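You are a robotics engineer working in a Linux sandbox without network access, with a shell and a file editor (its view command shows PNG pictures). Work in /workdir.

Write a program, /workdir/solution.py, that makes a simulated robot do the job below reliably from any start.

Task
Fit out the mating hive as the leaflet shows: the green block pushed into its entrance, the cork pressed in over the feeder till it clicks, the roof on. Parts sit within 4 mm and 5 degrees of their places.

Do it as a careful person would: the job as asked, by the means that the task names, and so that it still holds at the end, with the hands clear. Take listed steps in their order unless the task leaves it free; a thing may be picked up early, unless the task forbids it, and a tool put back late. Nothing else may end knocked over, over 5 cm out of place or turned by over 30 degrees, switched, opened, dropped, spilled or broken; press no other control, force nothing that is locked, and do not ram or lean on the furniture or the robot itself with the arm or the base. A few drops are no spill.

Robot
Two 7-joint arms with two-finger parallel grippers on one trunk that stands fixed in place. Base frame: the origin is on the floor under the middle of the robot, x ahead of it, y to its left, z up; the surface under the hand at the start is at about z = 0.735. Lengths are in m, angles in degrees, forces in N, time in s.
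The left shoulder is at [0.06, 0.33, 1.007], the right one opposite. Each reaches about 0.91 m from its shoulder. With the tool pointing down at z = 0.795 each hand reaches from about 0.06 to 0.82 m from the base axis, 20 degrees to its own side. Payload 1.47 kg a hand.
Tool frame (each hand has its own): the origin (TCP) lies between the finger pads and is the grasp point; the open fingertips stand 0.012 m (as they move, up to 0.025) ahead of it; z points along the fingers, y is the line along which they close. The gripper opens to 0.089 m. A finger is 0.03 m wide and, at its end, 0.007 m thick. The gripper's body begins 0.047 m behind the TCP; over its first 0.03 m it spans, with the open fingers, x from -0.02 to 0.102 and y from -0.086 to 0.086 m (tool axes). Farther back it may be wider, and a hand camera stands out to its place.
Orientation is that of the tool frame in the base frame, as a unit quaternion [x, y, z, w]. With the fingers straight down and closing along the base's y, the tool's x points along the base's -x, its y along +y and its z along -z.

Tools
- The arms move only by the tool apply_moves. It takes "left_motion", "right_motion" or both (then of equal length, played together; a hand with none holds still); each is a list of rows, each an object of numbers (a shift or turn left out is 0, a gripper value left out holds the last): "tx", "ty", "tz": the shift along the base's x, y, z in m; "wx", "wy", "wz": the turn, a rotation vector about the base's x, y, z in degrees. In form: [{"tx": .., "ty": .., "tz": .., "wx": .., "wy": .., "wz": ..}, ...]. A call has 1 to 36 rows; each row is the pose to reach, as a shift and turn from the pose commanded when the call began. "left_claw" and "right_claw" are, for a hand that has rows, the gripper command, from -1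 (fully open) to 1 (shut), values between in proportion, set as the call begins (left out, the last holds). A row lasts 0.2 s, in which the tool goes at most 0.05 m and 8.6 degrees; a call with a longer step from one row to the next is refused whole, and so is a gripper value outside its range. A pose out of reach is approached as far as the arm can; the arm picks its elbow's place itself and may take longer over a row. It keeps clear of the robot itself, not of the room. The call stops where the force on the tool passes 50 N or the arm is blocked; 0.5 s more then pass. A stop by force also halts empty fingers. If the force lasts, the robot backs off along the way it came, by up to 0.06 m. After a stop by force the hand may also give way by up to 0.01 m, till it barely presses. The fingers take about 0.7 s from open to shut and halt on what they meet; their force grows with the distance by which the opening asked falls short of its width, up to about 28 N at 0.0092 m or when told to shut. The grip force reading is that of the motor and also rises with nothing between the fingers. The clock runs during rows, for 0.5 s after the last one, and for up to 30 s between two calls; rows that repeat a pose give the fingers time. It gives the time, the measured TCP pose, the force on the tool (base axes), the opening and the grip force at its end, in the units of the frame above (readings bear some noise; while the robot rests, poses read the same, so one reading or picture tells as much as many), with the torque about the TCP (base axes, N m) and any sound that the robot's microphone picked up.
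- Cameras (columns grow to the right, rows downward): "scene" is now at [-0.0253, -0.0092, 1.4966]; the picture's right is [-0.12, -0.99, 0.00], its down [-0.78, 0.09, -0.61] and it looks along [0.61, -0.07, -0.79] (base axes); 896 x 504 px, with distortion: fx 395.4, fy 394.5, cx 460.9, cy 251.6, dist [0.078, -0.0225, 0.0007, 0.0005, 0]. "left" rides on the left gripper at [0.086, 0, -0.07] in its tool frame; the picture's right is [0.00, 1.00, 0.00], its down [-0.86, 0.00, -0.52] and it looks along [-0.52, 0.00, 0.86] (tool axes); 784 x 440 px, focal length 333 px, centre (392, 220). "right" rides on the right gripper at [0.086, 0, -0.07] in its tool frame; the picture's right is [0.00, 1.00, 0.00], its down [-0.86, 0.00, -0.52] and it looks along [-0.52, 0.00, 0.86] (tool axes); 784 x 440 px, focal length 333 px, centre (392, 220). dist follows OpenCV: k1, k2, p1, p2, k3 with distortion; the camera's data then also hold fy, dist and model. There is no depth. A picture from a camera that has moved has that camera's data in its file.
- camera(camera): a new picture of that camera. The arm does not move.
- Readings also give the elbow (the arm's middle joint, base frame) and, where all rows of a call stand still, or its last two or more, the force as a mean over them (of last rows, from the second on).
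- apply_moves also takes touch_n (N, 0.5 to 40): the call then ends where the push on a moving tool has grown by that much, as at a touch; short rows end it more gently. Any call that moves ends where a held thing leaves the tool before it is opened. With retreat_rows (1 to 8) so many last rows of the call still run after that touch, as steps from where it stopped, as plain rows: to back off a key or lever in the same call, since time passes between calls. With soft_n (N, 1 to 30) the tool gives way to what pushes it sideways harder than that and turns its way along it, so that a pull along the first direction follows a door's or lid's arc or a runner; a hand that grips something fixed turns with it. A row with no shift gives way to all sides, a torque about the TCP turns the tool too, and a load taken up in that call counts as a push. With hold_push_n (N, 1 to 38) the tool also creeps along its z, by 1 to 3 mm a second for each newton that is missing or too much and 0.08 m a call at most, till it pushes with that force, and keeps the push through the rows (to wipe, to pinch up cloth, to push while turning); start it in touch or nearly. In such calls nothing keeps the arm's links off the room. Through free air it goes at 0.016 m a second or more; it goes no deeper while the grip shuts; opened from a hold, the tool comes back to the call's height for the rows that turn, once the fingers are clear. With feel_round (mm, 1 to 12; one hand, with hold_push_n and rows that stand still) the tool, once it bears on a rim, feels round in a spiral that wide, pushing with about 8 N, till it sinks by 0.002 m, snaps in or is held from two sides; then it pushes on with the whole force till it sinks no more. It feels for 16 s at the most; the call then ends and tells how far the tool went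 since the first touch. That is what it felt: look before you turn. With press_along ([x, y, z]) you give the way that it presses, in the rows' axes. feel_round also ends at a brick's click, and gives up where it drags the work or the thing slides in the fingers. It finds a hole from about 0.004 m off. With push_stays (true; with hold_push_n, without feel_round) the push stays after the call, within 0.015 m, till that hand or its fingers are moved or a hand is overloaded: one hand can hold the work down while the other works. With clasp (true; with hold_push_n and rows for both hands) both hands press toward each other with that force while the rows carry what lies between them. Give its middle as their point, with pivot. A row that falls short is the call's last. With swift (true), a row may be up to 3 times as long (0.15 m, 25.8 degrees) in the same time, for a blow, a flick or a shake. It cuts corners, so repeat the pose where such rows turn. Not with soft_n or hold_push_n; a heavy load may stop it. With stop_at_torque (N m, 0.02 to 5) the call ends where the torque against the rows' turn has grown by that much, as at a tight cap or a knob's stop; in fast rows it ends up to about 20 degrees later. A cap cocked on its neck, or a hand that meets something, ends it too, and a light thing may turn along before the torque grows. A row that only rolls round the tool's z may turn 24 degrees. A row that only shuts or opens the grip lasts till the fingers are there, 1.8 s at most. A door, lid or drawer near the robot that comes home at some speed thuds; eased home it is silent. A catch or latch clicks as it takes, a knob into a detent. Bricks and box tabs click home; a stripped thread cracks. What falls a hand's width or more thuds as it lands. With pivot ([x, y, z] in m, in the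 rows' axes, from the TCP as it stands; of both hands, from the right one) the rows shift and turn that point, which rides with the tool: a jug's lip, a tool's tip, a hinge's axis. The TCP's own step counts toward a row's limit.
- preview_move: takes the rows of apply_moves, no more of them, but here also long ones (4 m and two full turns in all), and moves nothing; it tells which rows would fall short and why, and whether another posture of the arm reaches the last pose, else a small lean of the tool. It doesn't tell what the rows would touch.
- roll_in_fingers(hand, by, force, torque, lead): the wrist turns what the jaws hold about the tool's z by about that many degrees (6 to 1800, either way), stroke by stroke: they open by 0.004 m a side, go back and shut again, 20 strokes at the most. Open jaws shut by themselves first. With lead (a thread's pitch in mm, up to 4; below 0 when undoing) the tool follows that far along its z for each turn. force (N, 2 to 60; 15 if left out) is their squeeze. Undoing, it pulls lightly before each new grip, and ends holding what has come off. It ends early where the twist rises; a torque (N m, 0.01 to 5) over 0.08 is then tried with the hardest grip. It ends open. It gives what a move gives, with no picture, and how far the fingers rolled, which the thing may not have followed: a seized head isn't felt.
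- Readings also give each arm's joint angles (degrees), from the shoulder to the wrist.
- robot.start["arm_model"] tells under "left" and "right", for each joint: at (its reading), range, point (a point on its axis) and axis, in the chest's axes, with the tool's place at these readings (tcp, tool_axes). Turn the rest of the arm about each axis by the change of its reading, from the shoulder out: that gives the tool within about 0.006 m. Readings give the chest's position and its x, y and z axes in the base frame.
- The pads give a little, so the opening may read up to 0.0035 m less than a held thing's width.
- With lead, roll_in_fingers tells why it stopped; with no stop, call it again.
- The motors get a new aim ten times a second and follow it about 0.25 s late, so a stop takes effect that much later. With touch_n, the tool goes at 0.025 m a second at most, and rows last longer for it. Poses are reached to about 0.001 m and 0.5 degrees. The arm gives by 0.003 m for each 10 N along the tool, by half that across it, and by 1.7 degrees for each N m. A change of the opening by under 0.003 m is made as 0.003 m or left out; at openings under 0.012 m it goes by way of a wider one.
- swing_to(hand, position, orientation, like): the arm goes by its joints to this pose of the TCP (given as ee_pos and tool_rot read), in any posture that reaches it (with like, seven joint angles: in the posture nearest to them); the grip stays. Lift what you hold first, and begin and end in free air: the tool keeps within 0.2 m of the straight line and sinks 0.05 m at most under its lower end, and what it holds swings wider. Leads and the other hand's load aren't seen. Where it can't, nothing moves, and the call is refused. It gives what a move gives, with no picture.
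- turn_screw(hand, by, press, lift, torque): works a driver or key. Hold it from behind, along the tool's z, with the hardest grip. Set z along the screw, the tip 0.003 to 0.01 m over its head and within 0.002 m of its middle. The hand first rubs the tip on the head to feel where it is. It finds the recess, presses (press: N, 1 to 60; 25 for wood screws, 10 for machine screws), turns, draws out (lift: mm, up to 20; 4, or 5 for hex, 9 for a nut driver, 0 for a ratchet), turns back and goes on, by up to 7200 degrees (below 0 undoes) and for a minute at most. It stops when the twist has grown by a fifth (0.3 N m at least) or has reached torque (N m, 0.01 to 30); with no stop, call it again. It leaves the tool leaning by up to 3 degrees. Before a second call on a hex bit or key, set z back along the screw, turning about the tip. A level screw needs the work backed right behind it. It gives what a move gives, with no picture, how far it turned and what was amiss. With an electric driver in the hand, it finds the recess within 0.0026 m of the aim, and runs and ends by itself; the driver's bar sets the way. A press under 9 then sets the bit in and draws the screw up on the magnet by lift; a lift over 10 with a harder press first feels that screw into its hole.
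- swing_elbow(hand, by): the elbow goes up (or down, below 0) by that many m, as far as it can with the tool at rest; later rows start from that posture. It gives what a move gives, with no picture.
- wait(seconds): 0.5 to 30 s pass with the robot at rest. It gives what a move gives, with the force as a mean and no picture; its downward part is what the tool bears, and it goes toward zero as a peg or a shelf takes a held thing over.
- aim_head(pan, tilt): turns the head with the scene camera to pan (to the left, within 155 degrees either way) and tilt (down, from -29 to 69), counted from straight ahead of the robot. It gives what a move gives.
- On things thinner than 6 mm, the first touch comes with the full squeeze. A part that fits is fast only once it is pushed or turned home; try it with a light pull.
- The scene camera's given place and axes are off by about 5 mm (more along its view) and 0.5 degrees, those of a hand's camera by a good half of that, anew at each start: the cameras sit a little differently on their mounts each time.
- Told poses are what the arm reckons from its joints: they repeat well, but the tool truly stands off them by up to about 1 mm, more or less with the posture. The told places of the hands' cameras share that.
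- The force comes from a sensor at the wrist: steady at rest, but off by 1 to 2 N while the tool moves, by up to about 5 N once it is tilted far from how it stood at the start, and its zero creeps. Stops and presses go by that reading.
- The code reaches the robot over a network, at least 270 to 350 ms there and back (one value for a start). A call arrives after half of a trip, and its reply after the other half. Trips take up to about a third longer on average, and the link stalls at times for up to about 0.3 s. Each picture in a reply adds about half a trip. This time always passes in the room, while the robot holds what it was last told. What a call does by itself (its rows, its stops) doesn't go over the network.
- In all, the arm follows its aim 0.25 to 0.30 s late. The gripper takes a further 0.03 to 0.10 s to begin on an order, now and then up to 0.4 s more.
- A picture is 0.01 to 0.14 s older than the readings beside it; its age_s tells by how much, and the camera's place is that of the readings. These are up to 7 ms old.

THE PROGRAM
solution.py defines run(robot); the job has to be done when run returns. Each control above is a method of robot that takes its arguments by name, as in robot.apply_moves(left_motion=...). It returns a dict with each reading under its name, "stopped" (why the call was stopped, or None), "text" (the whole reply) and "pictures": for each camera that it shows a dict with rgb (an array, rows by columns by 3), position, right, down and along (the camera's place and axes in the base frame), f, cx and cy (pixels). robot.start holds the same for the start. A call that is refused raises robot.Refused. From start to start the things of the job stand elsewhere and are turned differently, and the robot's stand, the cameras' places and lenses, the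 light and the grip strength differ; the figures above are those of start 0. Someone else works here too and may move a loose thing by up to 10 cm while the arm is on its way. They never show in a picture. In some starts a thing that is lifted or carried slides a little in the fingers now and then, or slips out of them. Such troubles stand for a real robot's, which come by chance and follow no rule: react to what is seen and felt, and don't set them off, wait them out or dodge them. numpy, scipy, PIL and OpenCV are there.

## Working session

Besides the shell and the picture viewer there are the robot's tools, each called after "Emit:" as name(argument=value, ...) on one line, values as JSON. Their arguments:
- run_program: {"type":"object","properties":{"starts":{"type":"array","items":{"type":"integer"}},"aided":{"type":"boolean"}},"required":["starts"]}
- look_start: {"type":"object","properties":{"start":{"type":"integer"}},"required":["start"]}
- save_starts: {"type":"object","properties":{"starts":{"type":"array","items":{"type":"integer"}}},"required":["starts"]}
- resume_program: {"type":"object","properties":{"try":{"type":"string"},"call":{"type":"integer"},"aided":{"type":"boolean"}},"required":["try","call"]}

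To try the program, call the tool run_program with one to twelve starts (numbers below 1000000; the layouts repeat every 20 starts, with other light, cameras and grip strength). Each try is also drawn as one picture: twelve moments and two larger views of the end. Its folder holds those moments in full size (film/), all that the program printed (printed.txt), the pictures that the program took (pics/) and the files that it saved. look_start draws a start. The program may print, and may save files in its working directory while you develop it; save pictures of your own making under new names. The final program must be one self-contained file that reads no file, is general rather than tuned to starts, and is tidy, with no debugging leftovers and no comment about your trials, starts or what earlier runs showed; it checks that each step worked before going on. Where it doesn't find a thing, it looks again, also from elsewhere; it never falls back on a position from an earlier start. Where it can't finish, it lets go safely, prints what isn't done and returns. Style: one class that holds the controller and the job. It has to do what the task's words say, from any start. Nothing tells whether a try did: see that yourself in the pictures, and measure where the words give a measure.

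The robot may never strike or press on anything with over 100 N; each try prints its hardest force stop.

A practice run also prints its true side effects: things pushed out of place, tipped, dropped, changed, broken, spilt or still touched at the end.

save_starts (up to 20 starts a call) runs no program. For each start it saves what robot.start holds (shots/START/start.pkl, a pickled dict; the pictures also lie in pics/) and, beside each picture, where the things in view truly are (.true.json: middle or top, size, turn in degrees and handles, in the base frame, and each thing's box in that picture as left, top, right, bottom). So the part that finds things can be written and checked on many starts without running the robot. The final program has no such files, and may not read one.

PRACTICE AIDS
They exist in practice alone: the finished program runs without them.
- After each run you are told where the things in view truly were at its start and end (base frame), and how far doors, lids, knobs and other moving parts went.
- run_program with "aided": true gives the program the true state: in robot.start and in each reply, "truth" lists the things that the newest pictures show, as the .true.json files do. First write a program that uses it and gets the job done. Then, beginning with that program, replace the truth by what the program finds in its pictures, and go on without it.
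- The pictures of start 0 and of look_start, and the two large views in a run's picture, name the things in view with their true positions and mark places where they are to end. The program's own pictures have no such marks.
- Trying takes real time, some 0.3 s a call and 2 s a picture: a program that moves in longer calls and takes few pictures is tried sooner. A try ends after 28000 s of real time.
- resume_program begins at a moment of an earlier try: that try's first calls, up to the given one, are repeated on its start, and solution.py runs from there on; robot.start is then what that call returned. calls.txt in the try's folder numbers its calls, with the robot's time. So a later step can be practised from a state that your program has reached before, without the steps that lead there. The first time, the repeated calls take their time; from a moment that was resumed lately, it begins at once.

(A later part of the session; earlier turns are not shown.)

```bash
cd /workdir/dev; cat src/30_vision.py
```

```text
# ---------------------------------------------------------------- vision

def tint_of(rgb):
    level = np.log((np.clip(rgb, 0, 255) + 12) / (275 - np.clip(rgb, 0, 255)))
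    return np.stack([level[..., 0] - level[..., 1], level[..., 2] - level[..., 1], level.mean(-1)], -1)


def likeness(tint, colour):
    """From 0 to 1: how well a tint suits a colour, given by name or by index."""
    index = list(COLOURS).index(colour) if isinstance(colour, str) else colour
    distance = np.sum(((tint - COLOUR_MEANS[index]) / COLOUR_SPREADS[index]) ** 2, -1)
    return 1 / (1 + (distance / 6) ** 3)


def make_view(picture):
    """A picture as a pinhole view. `hiders` lists the (shape, pose) pairs that ride with the camera."""
    where = np.eye(4)
    axes = np.column_stack([picture["right"], picture["down"], picture["along"]])
    where[:3, :3], where[:3, 3] = Rotation.from_matrix(axes).as_matrix(), 1000 * np.array(picture["position"])
    focal = np.array([picture["f"], picture.get("fy", picture["f"])])
    centre = np.array([picture["cx"], picture["cy"]]) - 0.5
    rgb = np.asarray(picture["rgb"], np.float32)
    if picture.get("dist") is not None:
        lens = np.array([[focal[0], 0, centre[0]], [0, focal[1], centre[1]], [0, 0, 1]])
        rgb = cv2.undistort(rgb, lens, np.array(picture["dist"], float))
    return Record(told=where, pose=where, focal=focal, centre=centre, rgb=cv2.GaussianBlur(rgb, (0, 0), 0.6),
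                  size=np.array(rgb.shape[1::-1]), cast=np.zeros(3), hiders=[])


def project(view, points):
    return points[..., :2] / np.maximum(points[..., 2:], 1) * view.focal + view.centre


def rays_through(view, pixels):
    return np.column_stack([(pixels - view.centre) / view.focal, np.ones(len(pixels))])


def on_level(view, pixels, height):
    """Where the rays through these pixels come down to a height."""
    rays = rays_through(view, pixels) @ view.pose[:3, :3].T
    return view.pose[:3, 3] + rays * (height - view.pose[2, 3]) / np.minimum(rays[:, 2:], -1e-3)


def inside(view, pixels, border=0):
    return np.all((pixels >= border) & (pixels <= view.size - 1 - border), axis=-1)


def sample(view, pixels):
    return cv2.remap(view.rgb, pixels.astype(np.float32), None, cv2.INTER_CUBIC, borderMode=cv2.BORDER_REPLICATE)


def pixel_grid(low, high, step):
    return np.stack(np.meshgrid(*[np.arange(a, b + step / 2, step) for a, b in zip(low, high)]), -1)


def colour_cast(view, table):
    """By how much this camera's tints are off, judged by the wood of the table."""
    pixels = pixel_grid((0, 0), view.size - 1, 4)
    tint = tint_of(sample(view, pixels)).reshape(-1, 3)
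    spots = on_level(view, pixels.reshape(-1, 2), table)
    off = tint[np.all(np.abs(spots[:, :2] - (480, -150)) < (220, 550), axis=1)] - COLOURS["table"][0]
    return np.median(off[np.all(np.abs(off) < (0.22, 0.17, 1.0), axis=1)], axis=0)


def depth_of(view, hiders, pixels):
    """Depth of the nearest of the (shape, pose) pairs at each pixel."""
    rays, to_camera = rays_through(view, pixels), inv(view.pose)
    depths = [cast(shape, to_camera @ where, rays)[0] for shape, where in hiders]
    return np.min(depths + [np.full(len(pixels), np.inf)], axis=0)


def expected_edges(view, shape, in_camera, hiders):
    """The edge points of a shape that should show plainly, with the faces on their two sides."""
    points = carried(in_camera, shape.points)
    index = np.flatnonzero((points[:, 2] > 20) & inside(view, project(view, points), 5))
    pixels, depth = project(view, points[index]), points[index, 2]
    along = unit(project(view, points[index] + 0.1 * shape.tangents[index] @ in_camera[:3, :3].T) - pixels)
    across = along[:, ::-1] * (-1, 1)
    hits = [cast(shape, in_camera, rays_through(view, pixels + step * across)) for step in (-1.5, -0.03, 0.03, 1.5)]
    faces = np.array([face for _, face in hits])
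    colours, normals = np.where(faces < 0, -1, shape.colours[faces]), shape.normals[faces]
    same = (colours[1:] == colours[:-1]) & ((faces[1:] < 0) | (np.sum(normals[1:] * normals[:-1], -1) > 0.6))
    upward = normals @ (view.pose @ in_camera)[2, :3]
    lighter = upward[3] - upward[0]
    plain = (same[0] & same[2] & (faces[1] != faces[2]) & (np.minimum(hits[1][0], hits[2][0]) > depth - 1)
             & ((colours[0] != colours[3]) | (np.abs(lighter) > 0.5)))
    for step in (-3, 3):
        plain[plain] = depth_of(view, hiders, (pixels + step * across)[plain]) > depth[plain] - 2
    return Record(points=shape.points[index[plain]], pixels=pixels[plain], along=along[plain],
                  across=across[plain], colours=colours[[0, 3]][:, plain], lighter=lighter[plain])


def find_edges(view, shape, in_camera, hiders, reach):
    """Looks up to `reach` pixels across each expected edge for a step between the right colours."""
    edges = expected_edges(view, shape, in_camera, hiders)
    edges.strength = np.zeros(len(edges.pixels))
    if not len(edges.pixels):
        return edges
    steps = np.arange(-reach - 2.5, reach + 2.6, 0.5)
    line = edges.pixels[:, None] + steps[:, None] * edges.across[:, None]
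    rgb = np.mean([sample(view, line + k * edges.along[:, None]) for k in (-1.5, -0.5, 0.5, 1.5)], axis=0)
    tint = tint_of(rgb) - view.cast
    before, after, steps = tint[:, :-8], tint[:, 8:], steps[4:-4]
    slope = norm(rgb[:, 5:-3] - rgb[:, 3:-5] + (rgb[:, 6:-2] - rgb[:, 2:-6]) / 2, axis=2) / 2
    first, second = edges.colours[:, :, None]
    suits = (np.where(first < 0, 1 - 0.7 * likeness(before, second), likeness(before, first))
             * np.where(second < 0, 1 - 0.7 * likeness(after, first), likeness(after, second))
             * ((first != second) | ((after - before)[..., 2] * edges.lighter[:, None] > 0)))
    peak = np.pad((slope[:, 1:-1] >= slope[:, 2:]) & (slope[:, 1:-1] > slope[:, :-2]), ((0, 0), (1, 1)))
    strength = peak * np.clip((slope - 3) / (slope + 12), 0, 1) * suits ** 0.4
    best = np.clip((strength * np.exp(-0.4 * (steps / reach) ** 2)).argmax(1), 1, len(steps) - 2)
    rows = np.arange(len(best))
    left, top, right = (slope[rows, best + k] for k in (-1, 0, 1))
    offset = steps[best] + 0.25 * np.clip((left - right) / (left - 2 * top + right - 1e-9), -1, 1)
    edges.pixels = edges.pixels + offset[:, None] * edges.across
    edges.strength = strength[rows, best]
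    return edges


def unknown(start, spread):
    """A pose to be fitted; `spread` tells how far it may shift along and turn about its own axes."""
    return Record(start=start, pose=start, spread=np.array(spread, float))


def chained(links):
    matrix = np.eye(4)
    for link in links:
        matrix = matrix @ getattr(link, "pose", link)
    return matrix


def edge_errors(unknowns, view, chain, edges):
    """The edges' errors in pixels, and how these change with the unknown poses."""
    points = carried(chained(chain), edges.points)
    errors = np.sum((project(view, points) - edges.pixels) * edges.across, axis=1)
    pull = edges.across * view.focal / points[:, 2:]
    pull = np.column_stack([pull, -np.sum(pull * points[:, :2], axis=1) / points[:, 2]])
    slopes = np.zeros((len(points), 6 * len(unknowns)))
    for (slot, item), (place, link) in product(enumerate(unknowns), enumerate(chain, 1)):
        if link is item:
            local = pull @ chained(chain[:place])[:3, :3]
            lever = carried(chained(chain[place:]), edges.points)
            slopes[:, 6 * slot:6 * slot + 6] = np.hstack([local, np.radians(np.cross(lever, local))])
    return errors, slopes


def adjust(unknowns, sightings, reaches=(8, 4, 2, 2)):
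    """Moves the unknown poses till the models lie on the pictures' edges.

    A sighting is (view, shape, chain, hiders); the product of its chain of poses and unknowns is
    the shape's pose in the camera. Gives, for each, the share and the number of edge points met.
    """
    stiffness = np.concatenate([item.spread for item in unknowns]) ** -2.0
    for reach in reaches:
        found = [find_edges(view, shape, chained(chain), hiders, reach) for view, shape, chain, hiders in sightings]
        for scale in reach * np.array([0.8, 0.5, 0.35, 0.25, 0.25]):
            drift = [inv(item.start) @ item.pose for item in unknowns]
            gradient = stiffness * np.concatenate([np.r_[d[:3, 3], turn_of(d)] for d in drift])
            curvature, met = np.diag(stiffness), []
            for (view, _, chain, _), edges in zip(sightings, found):
                errors, slopes = edge_errors(unknowns, view, chain, edges)
                weights = 2 * edges.strength ** 2 / (1 + (errors / scale) ** 2) ** 2
                curvature += slopes.T @ (slopes * weights[:, None])
                gradient += slopes.T @ (errors * weights)
                met.append((np.abs(errors) < 1) & (edges.strength > 0.15))
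            steps = -np.linalg.solve(curvature, gradient).reshape(-1, 6)
            doubts = np.sqrt(np.diag(inv(curvature))).reshape(-1, 6)
            for item, step, doubt in zip(unknowns, steps, doubts):
                item.pose, item.doubt = item.pose @ pose(step[:3], step[3:]), doubt
    return [Record(share=m.sum() / max(len(m), 1), count=int(m.sum()), expected=len(m)) for m in met]


def colour_match(view, shape, where, hiders):
    """How well the picture has the shape's colours where it should show (0 to 1), and how much of it shows."""
    in_camera = inv(view.pose) @ where
    corners = np.clip(project(view, carried(in_camera, shape.corners)), -view.size / 2, 1.5 * view.size)
    pixels = pixel_grid(corners.min(0), corners.max(0), max(np.ptp(corners, axis=0).max() / 45, 0.5)).reshape(-1, 2)
    depth, face = cast(shape, in_camera, rays_through(view, pixels))
    shows = (face >= 0) & inside(view, pixels) & (depth < depth_of(view, hiders, pixels) + 1)
    if shows.sum() < 10:
        return 0.0, 0.0
    tint = tint_of(sample(view, pixels[None, shows]))[0] - view.cast
    return likeness(tint, shape.colours[face[shows]]).mean(), shows.sum() / np.sum(face >= 0)


def patches(view, colour, hiders):
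    """Middles of the patches of a colour that known things don't account for, the largest first."""
    pixels = pixel_grid((0, 0), view.size - 2, 2)
    mask = likeness(tint_of(sample(view, pixels)) - view.cast, colour) > 0.5
    known = np.zeros(mask.shape, np.uint8)
    known[mask] = np.isfinite(depth_of(view, hiders, pixels[mask]))
    mask = (mask & (cv2.dilate(known, np.ones((3, 3))) == 0)).astype(np.uint8)
    mask = cv2.morphologyEx(mask, cv2.MORPH_OPEN, np.ones((2, 2)))
    _, _, stats, middles = cv2.connectedComponentsWithStats(cv2.morphologyEx(mask, cv2.MORPH_CLOSE, np.ones((5, 5))))
    areas = 4 * stats[1:, cv2.CC_STAT_AREA]
    return [(2 * middles[1 + k], areas[k]) for k in np.argsort(-areas)]


def guesses(view, shape, colour, rest, level, hiders, yaws):
    """Rough poses on a level at which the shape, lying as `rest`, covers patches of its colour."""
    middle, results, tried = carried(rest, shape.middle), [], []
    for pixel, area in patches(view, colour, hiders):
        spot = on_level(view, pixel[None], level + middle[2])[0]
        size = norm(shape.high - shape.low) / 2
        radius = size * view.focal[0] / carried(inv(view.pose), spot)[2]
        if area < 0.02 * radius ** 2 or norm(spot[:2]) > 1100 or any(norm(spot - s) < size / 2 for s in tried):
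            continue
        tried.append(spot)
        step = radius / 15
        window = pixel_grid(pixel - 19 * step, pixel + 19 * step, step)
        field = pixel_grid(pixel - 31 * step, pixel + 31 * step, step)
        tint = tint_of(sample(view, field)) - view.cast
        free = inside(view, field) & np.isinf(depth_of(view, hiders, field.reshape(-1, 2))).reshape(field.shape[:2])
        gains = {c: ((likeness(tint, c) - 0.5) * free).astype(np.float32) for c in set(shape.colours)}
        rays = rays_through(view, window.reshape(-1, 2))
        for yaw in yaws:
            lying = turned(z=yaw) @ pose(-middle)
            face = cast(shape, inv(view.pose) @ pose(spot) @ lying @ rest, rays)[1].reshape(window.shape[:2])
            drawn = np.where(face < 0, -1, shape.colours[face])
            score = sum(cv2.matchTemplate(gain, (drawn == c).astype(np.float32), cv2.TM_CCORR)
                        for c, gain in gains.items())
            _, best, _, corner = cv2.minMaxLoc(score)
            moved = on_level(view, (pixel + (np.array(corner) - 12) * step)[None], spot[2])[0]
            results.append((best, pose(moved) @ lying))
        if len(tried) == 5:
            break
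    chosen = []
    for score, where in sorted(results, key=lambda result: -result[0]):
        if score > 0 and all(np.any(np.greater(apart(where, other), (30, 25))) for other in chosen):
            chosen.append(where)
    return chosen[:4]


def match(view, shape, start, hiders, spread=(30, 30, 0.5, 0.08, 0.08, 10), reaches=(10, 6, 3, 2)):
    """Fits a shape from a rough pose, by default as it stands, and rates how well the picture bears it out."""
    where = unknown(start, spread)
    result = adjust([where], [(view, shape, [inv(view.pose), where], hiders)], reaches)[0]
    result.pose, result.doubt = where.pose, where.doubt
    result.colour, result.shown = colour_match(view, shape, result.pose, hiders)
    return result


def right_way_round(view, shape, result, hiders):
    """A match, or the one half a turn from it where the picture speaks clearly for that."""
    other = match(view, shape, result.pose @ turned(z=180), hiders)
    return other if 3 * other.count - other.expected > 3 * result.count - result.expected + 10 else result


def find_leaflet(views):
    """The pose at which the leaflet's foot and sides have white within them and the table without."""
    marks = [(x, 18 * side, side) for x in range(-180, 181, 72) for side in (-1, 1)]
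    marks += [((210 - 18 * side) * end, up, side) for end in (-1, 1) for up in (40, 80, 120, 160) for side in (-1, 1)]
    across, up, side = np.transpose(marks)
    points = np.column_stack([across, 0.587 * up - 96, 0.81 * up + TABLE])
    spots = np.pad(pixel_grid((500, -600), (1100, 400), 12).reshape(-1, 2), ((0, 0), (0, 1)))
    yaws = np.arange(-130, -49, 4)
    scores = np.zeros((len(yaws), len(spots)))
    for view in views:
        tint = tint_of(view.rgb) - view.cast
        paper = likeness(tint, "white") - likeness(tint, "table")
        for score, yaw in zip(scores, yaws):
            pixels = project(view, carried(inv(view.pose), carried(turned(z=yaw), points) + spots[:, None]))
            score += cv2.remap(paper, pixels.astype(np.float32), None, cv2.INTER_LINEAR) @ side
    turn, spot = np.unravel_index(scores.argmax(), scores.shape)
    return pose(spots[spot] + (0, 0, TABLE), (0, 0, yaws[turn])) if scores.max() > 15 else None


def best_of(results):
    return max(results, key=lambda r: r.share * r.colour * r.shown ** 0.3, default=None)
```

```bash
cd /workdir/dev; cat src/40_reach.py
```

```text
# ---------------------------------------------------------------- the hand and its grips

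TABLE = 735
OPEN = 88.8
SHOULDERS = {"left": np.array([60.0, 330, 1007]), "right": np.array([60.0, -330, 1007])}
CAMERA = shifted(86.3, 0, -70.1) @ turned(y=-31.17) @ turned(z=90)
DOWN = turned(y=180)
RACK_PLACES = {"excluder": shifted(109, 0, 113),
               **{f"frame {k}": shifted(x, 0, 114) for k, x in enumerate(RACK_NOTCHES, 1)}}


def raised(where, height):
    return shifted(z=height) @ where


def spun(where, angle):
    """A pose turned about the vertical through its own origin."""
    return pose(where[:3, 3], (0, 0, angle)) @ pose(-where[:3, 3]) @ where


def near(a, b, distance, angle):
    return bool(np.all(np.less(apart(a, b), (distance, angle))))


def between(a, b, share):
    middle = a @ pose(turn=share * turn_of(inv(a) @ b))
    middle[:3, 3] = a[:3, 3] + share * (b[:3, 3] - a[:3, 3])
    return middle


def heading(tool):
    """The way along the table in which the hand camera looks."""
    return np.degrees(np.arctan2(-tool[0, 1], tool[1, 1]))


def lean(tool):
    return np.degrees(np.arccos(np.clip(-tool[2, 2], -1, 1)))


def bearing(side, tool):
    way = tool[:3, 3] - SHOULDERS[side]
    return np.degrees(np.arctan2(way[1], way[0]))


def twist(side, tool):
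    """How far the wrist is rolled from the middle of its range."""
    return (heading(tool) - bearing(side, tool)) % 360 - 180


def stretch(side, tool):
    """The distance from the shoulder to the joint that bends the wrist; 649 is the straight arm."""
    way = carried(inv(tool), SHOULDERS[side])
    return np.hypot(way[2] + 247, norm(way[:2]) - 76)


def strain(side, tool):
    """How awkward a pose is for an arm; infinite where it is out of reach."""
    span, roll = stretch(side, tool), abs(twist(side, tool))
    if not 150 < span < 634 or roll > 168 or lean(tool) > 52:
        return np.inf
    return (max(span - 590, 0) / 25) ** 2 + (max(220 - span, 0) / 35) ** 2 + (roll / 150) ** 6


@cache
def finger_shape(opening):
    return make_shape(finger_solids(opening), 5.0)


@cache
def wrist_points():
    return make_shape(wrist_solids(), 9.0).points


def grips(point, across, width, opening, tilts=(0,), cost=0.0):
    """Grips from above that shut along the direction `across` on a point 10 behind the fingertips."""
    return [Record(tool=pose(point) @ turned(z=across + flip) @ DOWN @ turned(y=tilt) @ shifted(z=10 - fingertip(width)),
                   width=width, opening=opening, cost=cost + (tilt / 30) ** 2)
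            for flip in (-90, 90) for tilt in tilts]


def wall_grips():
    tilts = (0, 15, 30, -15)
    found = [grips((x, 60 * side, RIM - 22), 90, 16, 40, tilts, abs(x) / 100)
             for side in (-1, 1) for x in (-65, -30, 0, 30)]
    return sum(found + [grips((108 * side, 0, RIM - 22), 0, 12, 40, tilts, 1) for side in (-1, 1)], [])


def block_grips():
    by_ends = [grips((0, y, z), 0, 58, opening, (0, -8, -12, -16, -22, -28, 15, 30), (z - 15) / 6 + (80 - opening) / 20)
               for y in (-8, -17, -20) for z in (15, 19) for opening in (80, 68)]
    return sum(by_ends + [grips((0, 0, z), 90, 38, 50, (0, 15, 30), 1 + (z - 13) / 6) for z in (13, 18)], [])


def frame_grips():
    return sum([grips((0, y, 2 + tilt / 12), 0, 16, 28, [tilt], abs(y) / 15)
                for y in (0, -20, 20) for tilt in (0, 15, 30, 40)], [])


def cork_grips():
    return sum([grips((0, 0, 18.5 + tilt / 5), across, 30, 44, [tilt])
                for across in range(0, 180, 20) for tilt in (0, 15, 30)], [])


def make_things():
    """All things by name, the parts in the leaflet's order.

    `seats` are a part's right poses in the hive and `turns` the yaws at which it looks the same.
    A thing that sits in another has that as its `base`, and its pose there as its `place`.
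    `aside` is how far the hand has to move sideways to see past the part.
    """
    def thing(name, solids, spacing, colour, handles=(), seat=None, turns=(0,), aside=0):
        return Record(name=name, solids=solids, shape=make_shape(solids, spacing), colour=colour, grips=handles,
                      turns=turns, seats=[pose(seat, (0, 0, turn)) for turn in turns] if seat else [],
                      aside=aside, pose=None, base=None, place=None, fitted=False)

    things = {item.name: item for item in [
        thing("hive", hive_solids(), 4, "blue", wall_grips()),
        thing("rack", rack_solids(), 6, "pine"),
        thing("leaflet", leaflet_solids(), 8, "white"),
        thing("block", block_solids(), 2, "green", block_grips(), (ENTRANCE_X, -71.2, FLOOR)),
        thing("excluder", excluder_solids(), 2, "steel", grips((0, 0, -12), 0, 4, 22, (0, 10, 18, 30)),
              (RAILS_X, 0, FLOOR + 103), (0, 180)),
        thing("feeder", feeder_solids(), 3, "red", grips((0, 0, 88), 90, 10, 34, (0, 8)),
              (FEEDER_X, 0, FLOOR), (0, 180)),
        *[thing(f"frame {k}", frame_solids(), 2.5, "pine", frame_grips(), (x, 0, 116), (0, 180))
          for k, x in enumerate(HIVE_NOTCHES, 1)],
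        thing("board", board_solids(), 3, "pine", grips((0, 0, 19), 90, 18, 40) + grips((0, 0, 22), 90, 18, 40, [15]),
              (0, 0, LEDGE), aside=90),
        thing("cork", cork_solids(), 2, "cork", cork_grips(), (HOLE_X, 0, LEDGE), range(0, 360, 20)),
        thing("roof", roof_solids(), 5, "felt",
              grips((0, 0, 75), 90, 18, 44) + grips((0, 0, 78), 90, 18, 44, (-15, 15)),
              (0, 0, RIM - 14), (0, 180), aside=130)]}
    for name, place in RACK_PLACES.items():
        things[name].base, things[name].place = things["rack"], place
    return things
```

```bash
cd /workdir/dev; sed -n 1,360p src/50_job.py
```

```text
# ---------------------------------------------------------------- the job

Setback = RuntimeError
# Rounds of views straight down: the camera's x, its way out from the middle of the table, and its heading.
OVERVIEWS = ([(470, 265, 0), (580, 265, -20)], [(500, 0, -20), (680, 150, -10)], [(380, 480, 20), (600, 480, 10)])
FEELING = ((0, 0), (0, 0), (0, 1.2), (0, -1.2), (1.2, 0), (-1.2, 0))


class HiveFitter:
    """Controls both arms and works through the leaflet."""

    def __init__(self, robot):
        self.robot = robot
        self.things = make_things()
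        self.parts = [thing for thing in self.things.values() if thing.seats]
        self.hive, self.rack, self.leaflet = (self.things[name] for name in ("hive", "rack", "leaflet"))
        self.hands = [Record(side=side, out=out, offset=np.zeros(3), mount=np.eye(4), holds=None)
                      for side, out in (("left", 1), ("right", -1))]
        self.casts = {}
        self.ground = None
        self.take_in(robot.start)
        for hand in self.hands:
            hand.aim = hand.pose

    # ---- readings and motion

    def take_in(self, reply):
        """Notes a reply's readings. A hand's `offset` brings them in line with its camera's pose."""
        self.reply = reply
        for hand in self.hands:
            hand.told = 1000 * np.array(reply[f"{hand.side}_ee_pos"])
            hand.opening = 1000 * reply[f"{hand.side}_grip_width"]
            hand.force = np.array(reply[f"{hand.side}_contact_force"])
            hand.pose = pose(hand.told + hand.offset,
                             Rotation.from_quat(reply[f"{hand.side}_tool_rot"]).as_rotvec(degrees=True))
        self.follow()

    def follow(self):
        """Lets held things go with their hand, and the others with what they sit in."""
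        for hand in self.hands:
            if hand.holds:
                hand.holds.pose = hand.pose @ inv(hand.grasp)
        for thing in self.parts:
            if thing.base:
                thing.pose = None if thing.base.pose is None else thing.base.pose @ thing.place

    def other(self, hand):
        return self.hands[hand is self.hands[0]]

    def holder(self, thing):
        return next((hand for hand in self.hands if hand.holds is thing), None)

    def move(self, hand, path, opening=None, step=40.0, pause=0, **options):
        """Takes the tool through a list of poses. Tells whether it got to the last one."""
        start = pose(hand.offset) @ hand.aim
        poses = [start] * pause
        for a, b in zip([start] + path, path):
            distance, angle = apart(a, b)
            count = max(1, int(np.ceil(max(distance / step, angle / 8))))
            poses += [between(a, b, k / count) for k in range(1, count + 1)]
        if opening is not None:
            options[f"{hand.side}_claw"] = float(np.clip(1 - 2 * opening / OPEN, -1, 1))
        arrived = True
        while poses and arrived:
            count = next((k for k, p in enumerate(poses) if k == 36 or apart(start, p)[1] > 170), len(poses))
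            rows = [np.r_[(p - start)[:3, 3] / 1000, turn_of(p @ inv(start))].tolist() for p in poses[:count]]
            options[f"{hand.side}_motion"] = [dict(zip(("tx", "ty", "tz", "wx", "wy", "wz"), row)) for row in rows]
            self.take_in(self.robot.apply_moves(**options))
            end, poses = poses[count - 1], poses[count:]
            arrived = not self.reply["stopped"] and near(hand.pose, end, 5 + norm(hand.force), 3 + norm(hand.force) / 8)
            if self.reply["stopped"] and "touch_n" in options:
                way = (end - start)[:3, 3]
                end = between(start, end, (hand.pose - start)[:3, 3] @ way / (way @ way + 1e-9))
            elif not arrived:
                end = hand.pose
            start, hand.aim = end, pose(-hand.offset) @ end
            self.check_grip(hand)
        return arrived

    def nudge(self, hand, way, **options):
        """Shifts the tool from where it was last told to be."""
        return self.move(hand, [pose(hand.offset + way) @ hand.aim], **options)

    def set_fingers(self, hand, opening):
        self.move(hand, [], opening, pause=1)

    def sink(self, hand, goal, touch=4.0, step=5.0):
        """Goes gently to a pose. Tells whether it got there without touching anything."""
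        return self.move(hand, [goal], step=step, touch_n=touch)

    def swing(self, hand, goal):
        """Goes to a pose by the joints, ending with the elbow up."""
        like = [-hand.out * bearing(hand.side, goal), 0, 0, 110, 0, 70, hand.out * twist(hand.side, goal)]
        try:
            self.take_in(self.robot.swing_to(
                hand=hand.side, position=((goal[:3, 3] - hand.offset) / 1000).tolist(),
                orientation=Rotation.from_matrix(goal[:3, :3]).as_quat().tolist(), like=list(map(float, like))))
        except self.robot.Refused:
            return False
        hand.aim = pose(-hand.offset) @ hand.pose
        return near(hand.pose, goal, 8, 4)

    def cruising(self, tool, load=None, grasp=None):
        """The same pose, high enough for the hand and its load to pass over everything."""
        tops = [carried(t.pose, t.shape.corners)[:, 2].max() for t in self.obstacles(load, self.leaflet)]
        low = tool[2, 3] - 28
        if load:
            low = min(low, carried(tool @ inv(grasp), load.shape.corners)[:, 2].min())
        return raised(tool, max(0, max(tops + [TABLE + RIM]) + 15 - low))

    def above(self, hand, tool):
        return self.cruising(tool, hand.holds, hand.holds and hand.grasp)

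    def rise(self, hand):
        goal = self.above(hand, pose(hand.offset) @ hand.aim)
        if goal[2, 3] > hand.pose[2, 3] + 2:
            self.move(hand, [goal], step=20)

    def travel(self, hand, goal, opening=None):
        """Rises, crosses over with the wrist rolling the way that it can, and sinks to the goal."""
        self.rise(hand)
        start, end = self.above(hand, hand.pose), self.above(hand, goal)
        roll = np.diff([twist(hand.side, tool) + bearing(hand.side, tool) for tool in (start, end)])[0]
        path = []
        for share in np.linspace(0, 1, int(max(apart(start, end)[0] / 36, abs(roll) / 7)) + 2)[1:-1]:
            tool = self.above(hand, spun(between(start, spun(end, -roll), share), roll * share))
            inward = pose(5 * unit((SHOULDERS[hand.side] - tool[:3, 3]) * (1, 1, 0)))
            while stretch(hand.side, tool) > 636:
                tool = inward @ tool
            path.append(tool)
        pause = max(0, 3 - len(path)) if opening is not None and abs(opening - hand.opening) > 5 else 0
        if not self.move(hand, path + [end] * (1 + pause), opening):
            if norm(hand.force) > 8:
                raise Setback("the hand met something on its way")
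            self.nudge(hand, (0, 0, 60))
            if not (self.swing(hand, raised(end, 50)) and self.move(hand, [end])):
                raise Setback("the arm doesn't get there")
        if end[2, 3] > goal[2, 3] + 0.3 and not self.sink(hand, goal):
            raise Setback("the hand met something on its way down")

    def park(self, hand):
        """Takes an empty hand out of the way; a loaded one waits low over the table."""
        if hand.holds:
            rest = self.above(hand, pose(SHOULDERS[hand.side] * (0, 1, 0) + (400, 0, TABLE)) @ turned(z=180) @ DOWN)
        else:
            rest = shifted(330, 530 * hand.out, 1080) @ turned(z=180) @ DOWN
        if not near(hand.pose, rest, 20, 20):
            self.travel(hand, rest, None if hand.holds else OPEN)

    def check_grip(self, hand):
        """Notices a thing that has left the fingers."""
        if hand.holds and hand.opening < max(hand.grip.width - 6, 0.6):
            lost, hand.holds = hand.holds, None
            lost.pose = None
            raise Setback(f"the {lost.name} slipped out of the fingers")

    # ---- seeing

    def view_of(self, camera, picture):
        view = make_view(picture)
        if camera not in self.casts:
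            self.casts[camera] = colour_cast(view, TABLE)
        view.cast = self.casts[camera]
        for hand in self.hands:
            if hand.side == camera:
                view.pose = view.told @ hand.mount
                hand.pose = view.told @ inv(CAMERA)
                hand.offset = hand.pose[:3, 3] - hand.told
                hand.lens = dict(focal=view.focal, centre=view.centre, size=view.size)
                view.hiders = [(finger_shape(round(hand.opening)), hand.pose)]
        self.follow()
        return view

    def look(self, camera):
        return self.view_of(camera, self.robot.camera(camera=camera)["pictures"][camera])

    def obstacles(self, *but):
        """The things whose poses are known, without the given ones and what sits in them."""
        return [t for t in self.things.values()
                if t.pose is not None and not any(b is not None and (t is b or t.base is b) for b in but)]

    def hiders(self, view, *but):
        return view.hiders + [(t.shape, t.pose) for t in self.obstacles(*but)]

    def whole(self, thing):
        """The shape of a thing together with the parts that sit in it."""
        inner = [(colour, carried(part.place, corners))
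                 for part in self.parts if part.base is thing for colour, corners in part.solids]
        return make_shape(thing.solids + inner, 4) if inner else thing.shape

    def calibrate(self, hand, views):
        """Finds how the camera sits on its hand from the outline of the open fingers."""
        solids = finger_solids(OPEN)
        pads = make_shape([s for k, s in enumerate(solids) if k % 5 < 3], 1.0)
        links = make_shape([s for k, s in enumerate(solids) if k % 5 >= 3])
        tool = unknown(inv(CAMERA), (3, 3, 3, 0.4, 0.4, 0.4))
        for reaches in ((22, 16), (10, 5), (3, 2)):
            adjust([tool], [(view, pads, [tool], [(links, view.pose @ tool.pose)]) for view in views], reaches)
        hand.mount = inv(tool.pose @ CAMERA)
        for view in views:
            view.pose = view.told @ hand.mount

    def search(self, view, thing):
        """The best match for a thing anywhere on the table in this view, or None."""
        shape, hiders = self.whole(thing), self.hiders(view, thing)
        yaws = range(0, 360 // len(thing.turns), 10)
        results = [match(view, shape, start, hiders)
                   for start in guesses(view, shape, thing.colour, np.eye(4), TABLE, hiders, yaws)]
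        if results and len(thing.turns) == 1 and thing.grips:
            results = [right_way_round(view, shape, best_of(results), hiders)]
        return best_of([r for r in results if r.share > 0.48 and r.colour > 0.45 and r.shown > 0.1 and r.count > 20])

    def confirm(self, view, thing):
        """The match for a thing close to where it is thought to be, or None."""
        shape, hiders = self.whole(thing), self.hiders(view, thing)
        result = match(view, shape, thing.pose, hiders, reaches=(6, 3, 2, 2))
        if result.share < 0.7:
            result = best_of([result, match(view, shape, thing.pose, hiders, reaches=(24, 12, 6, 3, 2))])
        if thing.name == "board":
            result = right_way_round(view, shape, result, hiders)
        return result if result.share * result.colour > 0.25 and result.count > 20 else None

    def put(self, thing, where):
        """Notes a thing's new pose; of those that look the same, the one nearest to the old pose."""
        old = where if thing.pose is None else thing.pose
        thing.pose = min((where @ turned(z=turn) for turn in thing.turns), key=lambda p: apart(p, old)[1])
        if thing.base:
            thing.place = inv(thing.base.pose) @ thing.pose
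        self.follow()

    def observe(self, view, thing):
        """Brings a standing thing's pose up to date from a close view."""
        result = self.confirm(view, thing) or self.search(view, thing)
        if not result:
            thing.pose = thing.base = None
            raise Setback(f"the {thing.name} isn't where it was")
        self.put(thing, result.pose)

    def observe_held(self, view, hand):
        """Measures how the part lies between the fingers, where it may have slid.

        A slide shows in the edges that run from finger to finger; all edges then tell how it leans.
        """
        shape, hiders = hand.holds.shape, self.hiders(view, hand.holds)
        crossing = np.abs(shape.tangents @ hand.grasp[:3, 1]) > 0.7
        ends = Record(**{**vars(shape), "points": shape.points[crossing], "tangents": shape.tangents[crossing]})

        def fitted(edges, grasp, spread, reaches):
            slide = unknown(np.eye(4), np.maximum(spread, 0.01))
            result = adjust([slide], [(view, edges, [inv(view.pose) @ hand.pose, slide, inv(grasp)], hiders)], reaches)[0]
            result.grasp = grasp @ inv(slide.pose)
            return result

        little = fitted(ends, hand.grasp, (1, 0, 1, 0, 0.5, 0), (6, 3, 2))
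        much = fitted(ends, hand.grasp, (8, 0, 8, 0, 8, 0), (30, 16, 8, 4, 2))
        chosen = much if much.share > little.share + 0.25 else little
        hand.grasp = fitted(shape, chosen.grasp, (0, 0.5, 0, 0.3, 0, 0.3), (4, 2)).grasp
        self.follow()
        return little, much

    def look_at(self, hand, thing, tool):
        """A close view of a thing: from above the given pose, unless it shows far better from elsewhere."""
        middle = pose(carried(thing.pose, thing.shape.middle))
        others = [middle @ turned(z=yaw) @ DOWN @ turned(y=tilt) for yaw in range(0, 360, 30) for tilt in (0, 20)]
        tools = [self.cruising(raised(t, 60)) for t in [tool] + sorted(others, key=lambda t: apart(t, tool)[1])]
        tools = [t for t in tools if strain(hand.side, t) < np.inf] or tools
        counts = []
        for t in tools:
            view = Record(pose=t @ CAMERA, hiders=[(finger_shape(round(OPEN)), t)], **hand.lens)
            edges = expected_edges(view, thing.shape, inv(view.pose) @ thing.pose, self.hiders(view, thing))
            counts.append(len(edges.pixels))
        self.travel(hand, next(t for t, count in zip(tools, counts) if count >= 0.45 * max(counts)), OPEN)
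        return self.look(hand.side)

    def overview(self, hand, x, out, turn):
        """A view straight down from high above the table."""
        camera = shifted(x, out * hand.out - 75, 1240) @ turned(z=180 + turn * hand.out) @ DOWN @ turned(z=90)
        self.travel(hand, camera @ inv(CAMERA), OPEN)
        return self.look(hand.side)

    def survey(self):
        """Looks over the table, from more places if need be, till the pose of every thing is known."""
        first = self.ground is None
        views = {hand.side: [self.view_of(hand.side, self.robot.start["pictures"][hand.side])] if first else []
                 for hand in self.hands}
        for hand in self.hands:
            self.park(hand)
        scene = self.look("scene")
        sought = [t for t in self.things.values() if t is not self.leaflet and not t.base and not self.holder(t)
                  and (t.grips or t.pose is None)]
        for viewpoints in OVERVIEWS:
            for hand in self.hands:
                if not hand.holds:
                    self.park(self.other(hand))
                    views[hand.side] += [self.overview(hand, *viewpoint) for viewpoint in viewpoints]
                    if first:
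                        self.calibrate(hand, views[hand.side])
            for thing in sought:
                self.locate(thing, views["left"] + views["right"])
            sought = [thing for thing in sought if thing.pose is None]
            if not sought:
                break
        if self.leaflet.pose is None:
            self.locate_leaflet([scene] + views["left"] + views["right"])
        if first:
            self.ground = ConvexHull(np.vstack([carried(t.pose, t.shape.corners)[:, :2] for t in self.obstacles()]))

    def locate_leaflet(self, views):
        rough = find_leaflet(views)
        if rough is not None:
            sheet = unknown(rough, (15, 15, 0.1, 0.1, 0.1, 3))
            adjust([sheet], [(view, self.leaflet.shape, [inv(view.pose), sheet], self.hiders(view)) for view in views],
                   (14, 8, 4))
            self.leaflet.pose = sheet.pose

    def locate(self, thing, views):
        """Finds a thing in several views. One that none of them could show keeps its pose."""
        result = None
        if thing.pose is not None:
            result = best_of([r for r in (self.confirm(view, thing) for view in views) if r and r.share > 0.5])
            shown = max(colour_match(view, thing.shape, thing.pose, self.hiders(view, thing))[1] for view in views)
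            if not result and shown < 0.3:
                return
        result = result or best_of([r for r in (self.search(view, thing) for view in views) if r])
        if result:
            self.put(thing, result.pose)
        else:
            thing.pose = None
            self.follow()

    # ---- planning

    @staticmethod
    def spare_room(tool, opening, obstacles):
        """The room that the hand has to spare in this pose; below 0 it is too near something."""
        spare = 8.0
        for points, margin in ((finger_shape(round(opening)).points, 0.8), (wrist_points(), 4)):
            points = carried(tool, points)
            spare = min([spare, points[:, 2].min() - TABLE - margin]
                        + [room(points, t.shape, t.pose, 14) - margin for t in obstacles])
            if spare < 0:
                break
        return spare

    def effort(self, hand, tools, top, opening, obstacles):
        """The cost of working in these tool poses after coming down from `top`; infinite where it can't be done."""
        cost, spare = max(strain(hand.side, tool) for tool in tools + [top]), np.inf
        for tool in tools:
            if cost == np.inf or spare < 0:
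                return np.inf
            spare = min(spare, self.spare_room(tool, opening, obstacles))
        return cost + 2 / (1 + spare) if spare >= 0 else np.inf

    def pick_cost(self, hand, thing, where, grip):
        """The cost of taking a thing at `where`, or of setting it down there."""
        tool = where @ grip.tool
        if strain(hand.side, tool) == np.inf:
            return np.inf
        around = self.obstacles(thing) + [Record(shape=self.whole(thing), pose=where)]
        top = self.cruising(tool, thing, grip.tool)
```

```bash
cd /workdir/dev; sed -n 361,702p src/50_job.py
```

```text
        return self.effort(hand, [tool, raised(tool, 25)], top, grip.opening, around)

    def seat_cost(self, hand, part, seat, grip):
        where = self.hive.pose @ seat
        before = where @ shifted(y=-22) if part.name == "block" else raised(where, 25)
        if (strain(hand.side, where @ grip.tool) == np.inf
                or self.crowded(part.shape, before, 4, part, self.hive)):
            return np.inf
        top = self.cruising(before @ grip.tool, part, grip.tool)
        return self.effort(hand, [where @ grip.tool, before @ grip.tool], top, grip.width + 5, self.obstacles(part))

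    def crowded(self, shape, where, margin, *but):
        points = carried(where, shape.points)
        return any(room(points, t.shape, t.pose) < margin for t in self.obstacles(*but))

    def on_ground(self, points, margin):
        """Whether the points lie on the part of the table that the things stood on."""
        return np.max(points[:, :2] @ self.ground.equations[:, :2].T + self.ground.equations[:, 2]) < margin

    def picks(self, part, where):
        """The ways to take a part at `where`, the best first."""
        holder = self.holder(part)
        if holder and where is part.pose:
            return [Record(hand=holder, grip=Record(**{**vars(holder.grip), "tool": holder.grasp}), cost=0.0)]
        found = [Record(hand=hand, grip=grip, cost=grip.cost + self.pick_cost(hand, part, where, grip))
                 for hand, grip in product(self.hands, part.grips)]
        return sorted((pick for pick in found if pick.cost < np.inf), key=lambda pick: pick.cost)

    def direct_plan(self, part, picks):
        """The best of the picks with which the part can go into the hive, with its seat; or None."""
        best = None
        for pick, seat in product(picks, part.seats):
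            if best and pick.cost > best.cost - 0.5:
                break
            cost = pick.cost + self.seat_cost(pick.hand, part, seat, pick.grip)
            if cost < (best.cost if best else np.inf):
                best = Record(thing=part, hand=pick.hand, grip=pick.grip, seat=seat, spot=None, cost=cost)
        return best

    def free_spots(self, part):
        """Where a part can be set down, as (base, pose): empty slots for what can't stand, else the open table."""
        if part.name in RACK_PLACES:
            slots = [(base, base.pose @ place) for name in RACK_PLACES if name[:5] == part.name[:5]
                     for base, place in ((self.rack, RACK_PLACES[name]), (self.hive, self.things[name].seats[0]))]
            return [(base, slot @ turned(z=turn)) for base, slot in slots for turn in part.turns
                    if not any(near(slot, t.pose, 15, 181) for t in self.obstacles(part))]
        reach = make_shape([("table", drum(norm((part.shape.high - part.shape.low)[:2]) / 2, (5, 60)))], 10)
        places = [pose((*p, TABLE)) for p in pixel_grid(self.ground.min_bound, self.ground.max_bound, 25).reshape(-1, 2)]
        places = [p for p in places if self.on_ground(carried(p, reach.corners), 20)
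                  and not self.crowded(reach, p, 15, part)]
        places.sort(key=lambda p: apart(p, self.hive.pose)[0] + norm(p[:2, 3] - (400, 0)))
        return [(None, p @ turned(z=yaw)) for p in places[:36:3] for yaw in range(0, 360, 45)]

    def parking_plans(self, part, picks):
        """For each free spot, the best of the picks with which the part can be set down there."""
        for base, spot in self.free_spots(part):
            plans = [Record(thing=part, hand=p.hand, grip=p.grip, base=base, spot=spot,
                            cost=p.cost + self.pick_cost(p.hand, part, spot, p.grip)) for p in picks[:20]]
            yield from [plan for plan in sorted(plans, key=lambda plan: plan.cost)[:1] if plan.cost < np.inf]

    def relay_plan(self, part, picks):
        """How to bring a part to a spot from which it can go into the hive, or None."""
        onward = [Record(hand=hand, grip=grip, cost=grip.cost) for hand, grip in product(self.hands, part.grips)]
        onward = [plan for plan in (self.direct_plan(part, [pick]) for pick in onward) if plan]
        options = []
        for plan in self.parking_plans(part, picks) if onward else []:
            plan.cost += min(p.cost + self.pick_cost(p.hand, part, plan.spot, p.grip) for p in onward)
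            if plan.cost < np.inf:
                options.append(plan)
            if len(options) == 10:
                break
        return min(options, key=lambda plan: plan.cost, default=None)

    def part_plan(self, part):
        picks = self.picks(part, part.pose)
        return self.direct_plan(part, picks) or self.relay_plan(part, picks)

    def room_plan(self, part):
        """The least slide of the hive after which the part can be fitted, or None."""
        here, picks = self.hive.pose, self.picks(self.hive, self.hive.pose)
        moves = product(range(-125, 126, 25), range(-125, 126, 25), (0, 14, -14, 28, -28, 45, -45, 65, -65, 90, -90))
        for x, y, turn in sorted(moves, key=lambda m: np.hypot(m[0] / 45, m[1] / 45) ** 2 + (m[2] / 28) ** 2)[1:]:
            way = [between(here, spun(shifted(x, y) @ here, turn), share) for share in (1, 0.8, 0.6, 0.4, 0.2)]
            if (not self.on_ground(carried(way[0], self.hive.shape.corners), 20)
                    or any(self.crowded(self.hive.shape, p, 8 if p is way[0] else 2, self.hive) for p in way)):
                continue
            pick = next((p for p in picks if all(self.pick_cost(p.hand, self.hive, w, p.grip) < np.inf for w in way)), None)
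            if pick and all(self.fits_with_hive_at(part, where) for where in way[:2]):
                return Record(thing=self.hive, hand=pick.hand, grip=pick.grip, base=None, spot=way[0], cost=pick.cost)
        return None

    def fits_with_hive_at(self, part, where):
        here = self.hive.pose
        self.put(self.hive, where)
        plan = self.part_plan(part)
        self.put(self.hive, here)
        return bool(plan)

    def plan(self, part):
        """The next move for a part: into the hive, to a better spot, out of the hand, or of the hive itself."""
        missing = [t.name for t in (self.hive, self.rack, part) if t.pose is None]
        if missing:
            raise Setback(f"the {missing[0]} can't be found")
        plan = self.part_plan(part)
        if not plan and self.holder(part):
            plan = next(self.parking_plans(part, self.picks(part, part.pose)), None)
        elif not plan:
            plan = self.room_plan(part)
        if not plan:
            raise Setback(f"there is no room to fit the {part.name}")
        return plan

    # ---- handling

    def take(self, hand, thing, grip):
        """Looks at a thing from above and, unless it lies otherwise than planned, closes the fingers on it."""
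        planned = thing.pose
        self.observe(self.look_at(hand, thing, planned @ grip.tool), thing)
        if len(thing.turns) > 2:
            thing.pose = spun(thing.pose, yaw_of(inv(thing.pose) @ planned))
        if not near(thing.pose, planned, 6, 4):
            return False
        goal = thing.pose @ grip.tool
        self.travel(hand, self.above(hand, goal), grip.opening)
        if not self.sink(hand, goal):
            for similar in thing.grips:
                similar.cost += 2 * near(similar.tool, grip.tool, 15, 12)
            raise Setback(f"the fingers met something on their way to the {thing.name}")
        self.set_fingers(hand, 0)
        if not max(grip.width - 5, 0.6) < hand.opening < grip.width + 3:
            self.set_fingers(hand, grip.opening)
            raise Setback(f"the fingers missed the {thing.name}")
        off = inv(goal) @ hand.pose
        hand.holds, hand.grip = thing, grip
        hand.grasp = grip.tool @ pose(off[:3, 3] * (1, 0, 1), turn_of(off) * (0, 1, 0))
        thing.base = None
        return True

    def let_go(self, hand):
        hand.holds = None
        self.set_fingers(hand, hand.grip.width + 5)
        self.nudge(hand, (0, 0, 30), step=10)
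        self.rise(hand)

    def peeking(self, hand, tool):
        """A pose beside this one from which the camera sees past the held part."""
        part = hand.holds
        sides = [self.above(hand, tool @ shifted(y=way * part.aside)) for way in (-1, 1)]
        return min(sides, key=lambda side: strain(hand.side, side) + norm(side[:2, 3] - SHOULDERS[hand.side][:2]) / 100
                   + 9 * self.crowded(part.shape, side @ inv(hand.grasp), 12, part))

    def line_up(self, hand, base, place):
        """Brings the held part above a place in the hive or the rack, checking both by sight."""
        for _ in range(3):
            goal = self.above(hand, base.pose @ place @ hand.grasp)
            self.travel(hand, self.peeking(hand, goal) if hand.holds.aside else goal)
            view = self.look(hand.side)
            self.observe_held(view, hand)
            self.observe(view, base)
            if near(goal, self.above(hand, base.pose @ place @ hand.grasp), 10, 4):
                return
            if base is self.hive and self.seat_cost(hand, hand.holds, place, self.picks(hand.holds, hand.holds.pose)[0].grip) == np.inf:
                break
        raise Setback(f"the {hand.holds.name} can't be lined up")

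    def look_again(self, hand, base):
        """Renews the poses of the held part and its goal from close by, as far as they show."""
        view = self.look(hand.side)
        self.observe_held(view, hand)
        result = self.confirm(view, base)
        if result and near(result.pose, base.pose, 6, 3):
            self.put(base, result.pose)

    def lower_into(self, hand, base, place):
        """Lowers the held part till it rests in its place, feeling about for the way in."""
        part = hand.holds
        depth = RIM - place[2, 3] - part.shape.low[2]
        for offset in FEELING:
            self.line_up(hand, base, place)
            self.travel(hand, self.above(hand, base.pose @ place @ hand.grasp))
            if part.name.startswith("frame") and self.sink(hand, base.pose @ raised(place, 32) @ hand.grasp):
                self.look_again(hand, base)
            goal = base.pose @ shifted(*offset) @ place @ hand.grasp
            self.move(hand, [raised(goal, hand.pose[2, 3] - goal[2, 3])], step=10)
            touched = not self.sink(hand, raised(goal, -5), 3.5, 3.5)
            if touched and hand.pose[2, 3] - goal[2, 3] < np.clip(depth / 2, 4, 8):
                return self.let_go(hand)
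        raise Setback(f"the {part.name} doesn't go into its place")

    def slide_block(self, hand, seat):
        """Sets the block on the landing board and slides its tongue into the entrance."""
        before = shifted(y=-22) @ seat
        self.line_up(hand, self.hive, seat)
        self.travel(hand, self.hive.pose @ raised(before, 6) @ hand.grasp)
        self.look_again(hand, self.hive)
        self.move(hand, [self.hive.pose @ raised(before, 4) @ hand.grasp], step=3)
        if self.sink(hand, self.hive.pose @ raised(before, -6) @ hand.grasp, 2, 1.2):
            raise Setback("the block doesn't come to rest on the landing board")
        self.nudge(hand, 23 * self.hive.pose[:3, 1] + (0, 0, 0.3), step=2)
        self.let_go(hand)

    def push_block(self, hand, seat):
        """Pushes the block home from behind with shut fingers."""
        block = self.things["block"]
        gap = (seat - inv(self.hive.pose) @ block.pose)[1, 3]
        back = pose(-(gap + 8) * self.hive.pose[:3, 1])
        ends = [self.hive.pose @ seat @ grip.tool for grip in grips((0, -33, 17), 0, 0, 0, (-8, -16, -22, 15, 30))]
        costs = [apart(end, hand.pose)[1] / 30
                 + self.effort(hand, [end, back @ end], self.cruising(back @ end), 0, self.obstacles(block)) for end in ends]
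        if min(costs) == np.inf:
            raise Setback("there is no room behind the block")
        end = ends[np.argmin(costs)]
        self.travel(hand, back @ end, 0)
        self.move(hand, [end], step=1.5)
        self.nudge(hand, -6 * self.hive.pose[:3, 1], step=3)
        block.pose = self.hive.pose @ seat

    def press_cork(self, hand, seat):
        """Presses the cork down with shut fingers. Tells whether it clicked."""
        top = self.hive.pose @ seat @ shifted(z=24)
        tools = [top @ turned(z=yaw) @ DOWN @ turned(y=tilt) @ shifted(x=12 * np.sign(tilt), z=-fingertip(0))
                 for yaw in range(0, 360, 30) for tilt in (0, 12, 24)]
        tool = min(tools, key=lambda t: lean(t) / 6 + apart(t, hand.pose)[1] / 90
                   + self.effort(hand, [raised(t, 6)], raised(t, 60), 0, self.obstacles()))
        self.travel(hand, raised(tool, 25), 0)
        rest, clicked = hand.force, False
        if self.sink(hand, raised(tool, -6), 3, 2):
            raise Setback("the cork isn't in the hole")
        pressing = True
        while pressing and not clicked and norm(hand.force - rest) < 47 and hand.pose[2, 3] > tool[2, 3] - 12:
            pressing = self.nudge(hand, (0, 0, -1.5 if norm(hand.force - rest) > 32 else -4), step=2)
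            clicked = bool(self.reply.get("heard"))
        self.nudge(hand, (0, 0, 50), step=8)
        return clicked

    def inspect(self, hand, part):
        """Looks at a part that has been let go in the hive, and gives its pose there."""
        view = self.look_at(hand, part, raised(hand.pose, -35))
        before, hive = self.hive.pose, self.confirm(view, self.hive)
        if hive:
            self.put(self.hive, hive.pose)
        hiders = self.hiders(view, part)
        start = self.hive.pose @ inv(before) @ part.pose if near(before, self.hive.pose, 30, 20) else part.pose
        loose = (1, 8, 0.5, 0.3, 0.3, 2) if part.name == "block" else (1, 1, 1, 0.5, 0.5, 0.7)
        result = match(view, part.shape, start, hiders, loose, (int(2 + 2 * max(loose)), 4, 2, 2))
        astray = match(view, part.shape, start, hiders, (8, 8, 5, 4, 4, 5), (20, 10, 5, 2))
        if astray.count > 1.4 * result.count:
            result = astray
        if part.name == "board":
            result = right_way_round(view, part.shape, result, hiders)
        if result.share < 0.3:
            part.pose = None
            raise Setback(f"the {part.name} didn't stay in the hive")
        part.pose = result.pose
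        return inv(self.hive.pose) @ part.pose

    def fit(self, hand, seat):
        """Puts the held part into its seat and checks that it sits there."""
        part, board = hand.holds, self.things["board"]
        if part.name == "block":
            self.slide_block(hand, seat)
        else:
            if part.name == "cork":
                seat = board.place @ inv(board.seats[0]) @ seat
            self.lower_into(hand, self.hive, seat)
        if part.name == "cork" and not any(self.press_cork(hand, seat) for _ in range(3)):
            raise Setback("the cork doesn't click")
        place = self.inspect(hand, part)
        for _ in range(3 * (part.name == "block")):
            if near(place, seat, 1.8, 3) or abs((place - seat)[0, 3]) > 5:
                break
            self.push_block(hand, seat)
            place = self.inspect(hand, part)
        if not near(place, seat, 3.5, 4):
            raise Setback(f"the {part.name} doesn't sit right")
        part.base, part.place, part.fitted = self.hive, place, True

    def set_down(self, hand, base, spot):
        """Sets the held part down on the table or in the rack, or slides the held hive."""
        thing = hand.holds
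        if thing is self.hive:
            self.move(hand, [spot @ hand.grasp], step=8)
            self.let_go(hand)
            self.observe(self.look_at(hand, thing, hand.pose), thing)
        elif base:
            place = inv(base.pose) @ spot
            self.lower_into(hand, base, place)
            thing.base, thing.place = base, place
            self.follow()
        else:
            self.travel(hand, self.above(hand, spot @ hand.grasp))
            self.observe_held(self.look(hand.side), hand)
            self.travel(hand, self.above(hand, spot @ hand.grasp))
            self.sink(hand, raised(spot @ hand.grasp, -4), 3)
            if not near(thing.pose, spot, 6, 5):
                raise Setback(f"the {thing.name} can't be set down there")
            self.let_go(hand)
            thing.pose = spot

    def carry_out(self, plan):
        self.park(self.other(plan.hand))
        if plan.hand.holds or self.take(plan.hand, plan.thing, plan.grip):
            if plan.spot is None:
                self.fit(plan.hand, plan.seat)
            else:
                self.set_down(plan.hand, plan.base, plan.spot)

    def install(self, part):
        """Works on a part till it is fitted; after a setback it looks over the table and plans anew."""
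        setbacks, unsure = 0, self.ground is None
        for _ in range(16):
            if part.fitted:
                return
            try:
                if unsure:
                    self.survey()
                unsure = False
                self.carry_out(self.plan(part))
            except Setback:
                setbacks, unsure = setbacks + 1, True
                if setbacks == 5:
                    raise
        raise Setback(f"the {part.name} can't be brought to the hive")

    def order_notches(self):
        """Gives the notches farthest from the rack to the first frames, so the nearer stay free to pass them on."""
        frames = [part for part in self.parts if part.name.startswith("frame")]
        seats = sorted((frame.seats for frame in frames), key=lambda s: -apart(self.hive.pose @ s[0], self.rack.pose)[0])
        for frame, frame_seats in zip(frames, seats):
            frame.seats = frame_seats

    def run(self):
        for part in self.parts:
            if part.name == "frame 1":
                self.order_notches()
            self.install(part)
        for hand in self.hands:
            self.park(hand)


def run(robot):
    HiveFitter(robot).run()
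```

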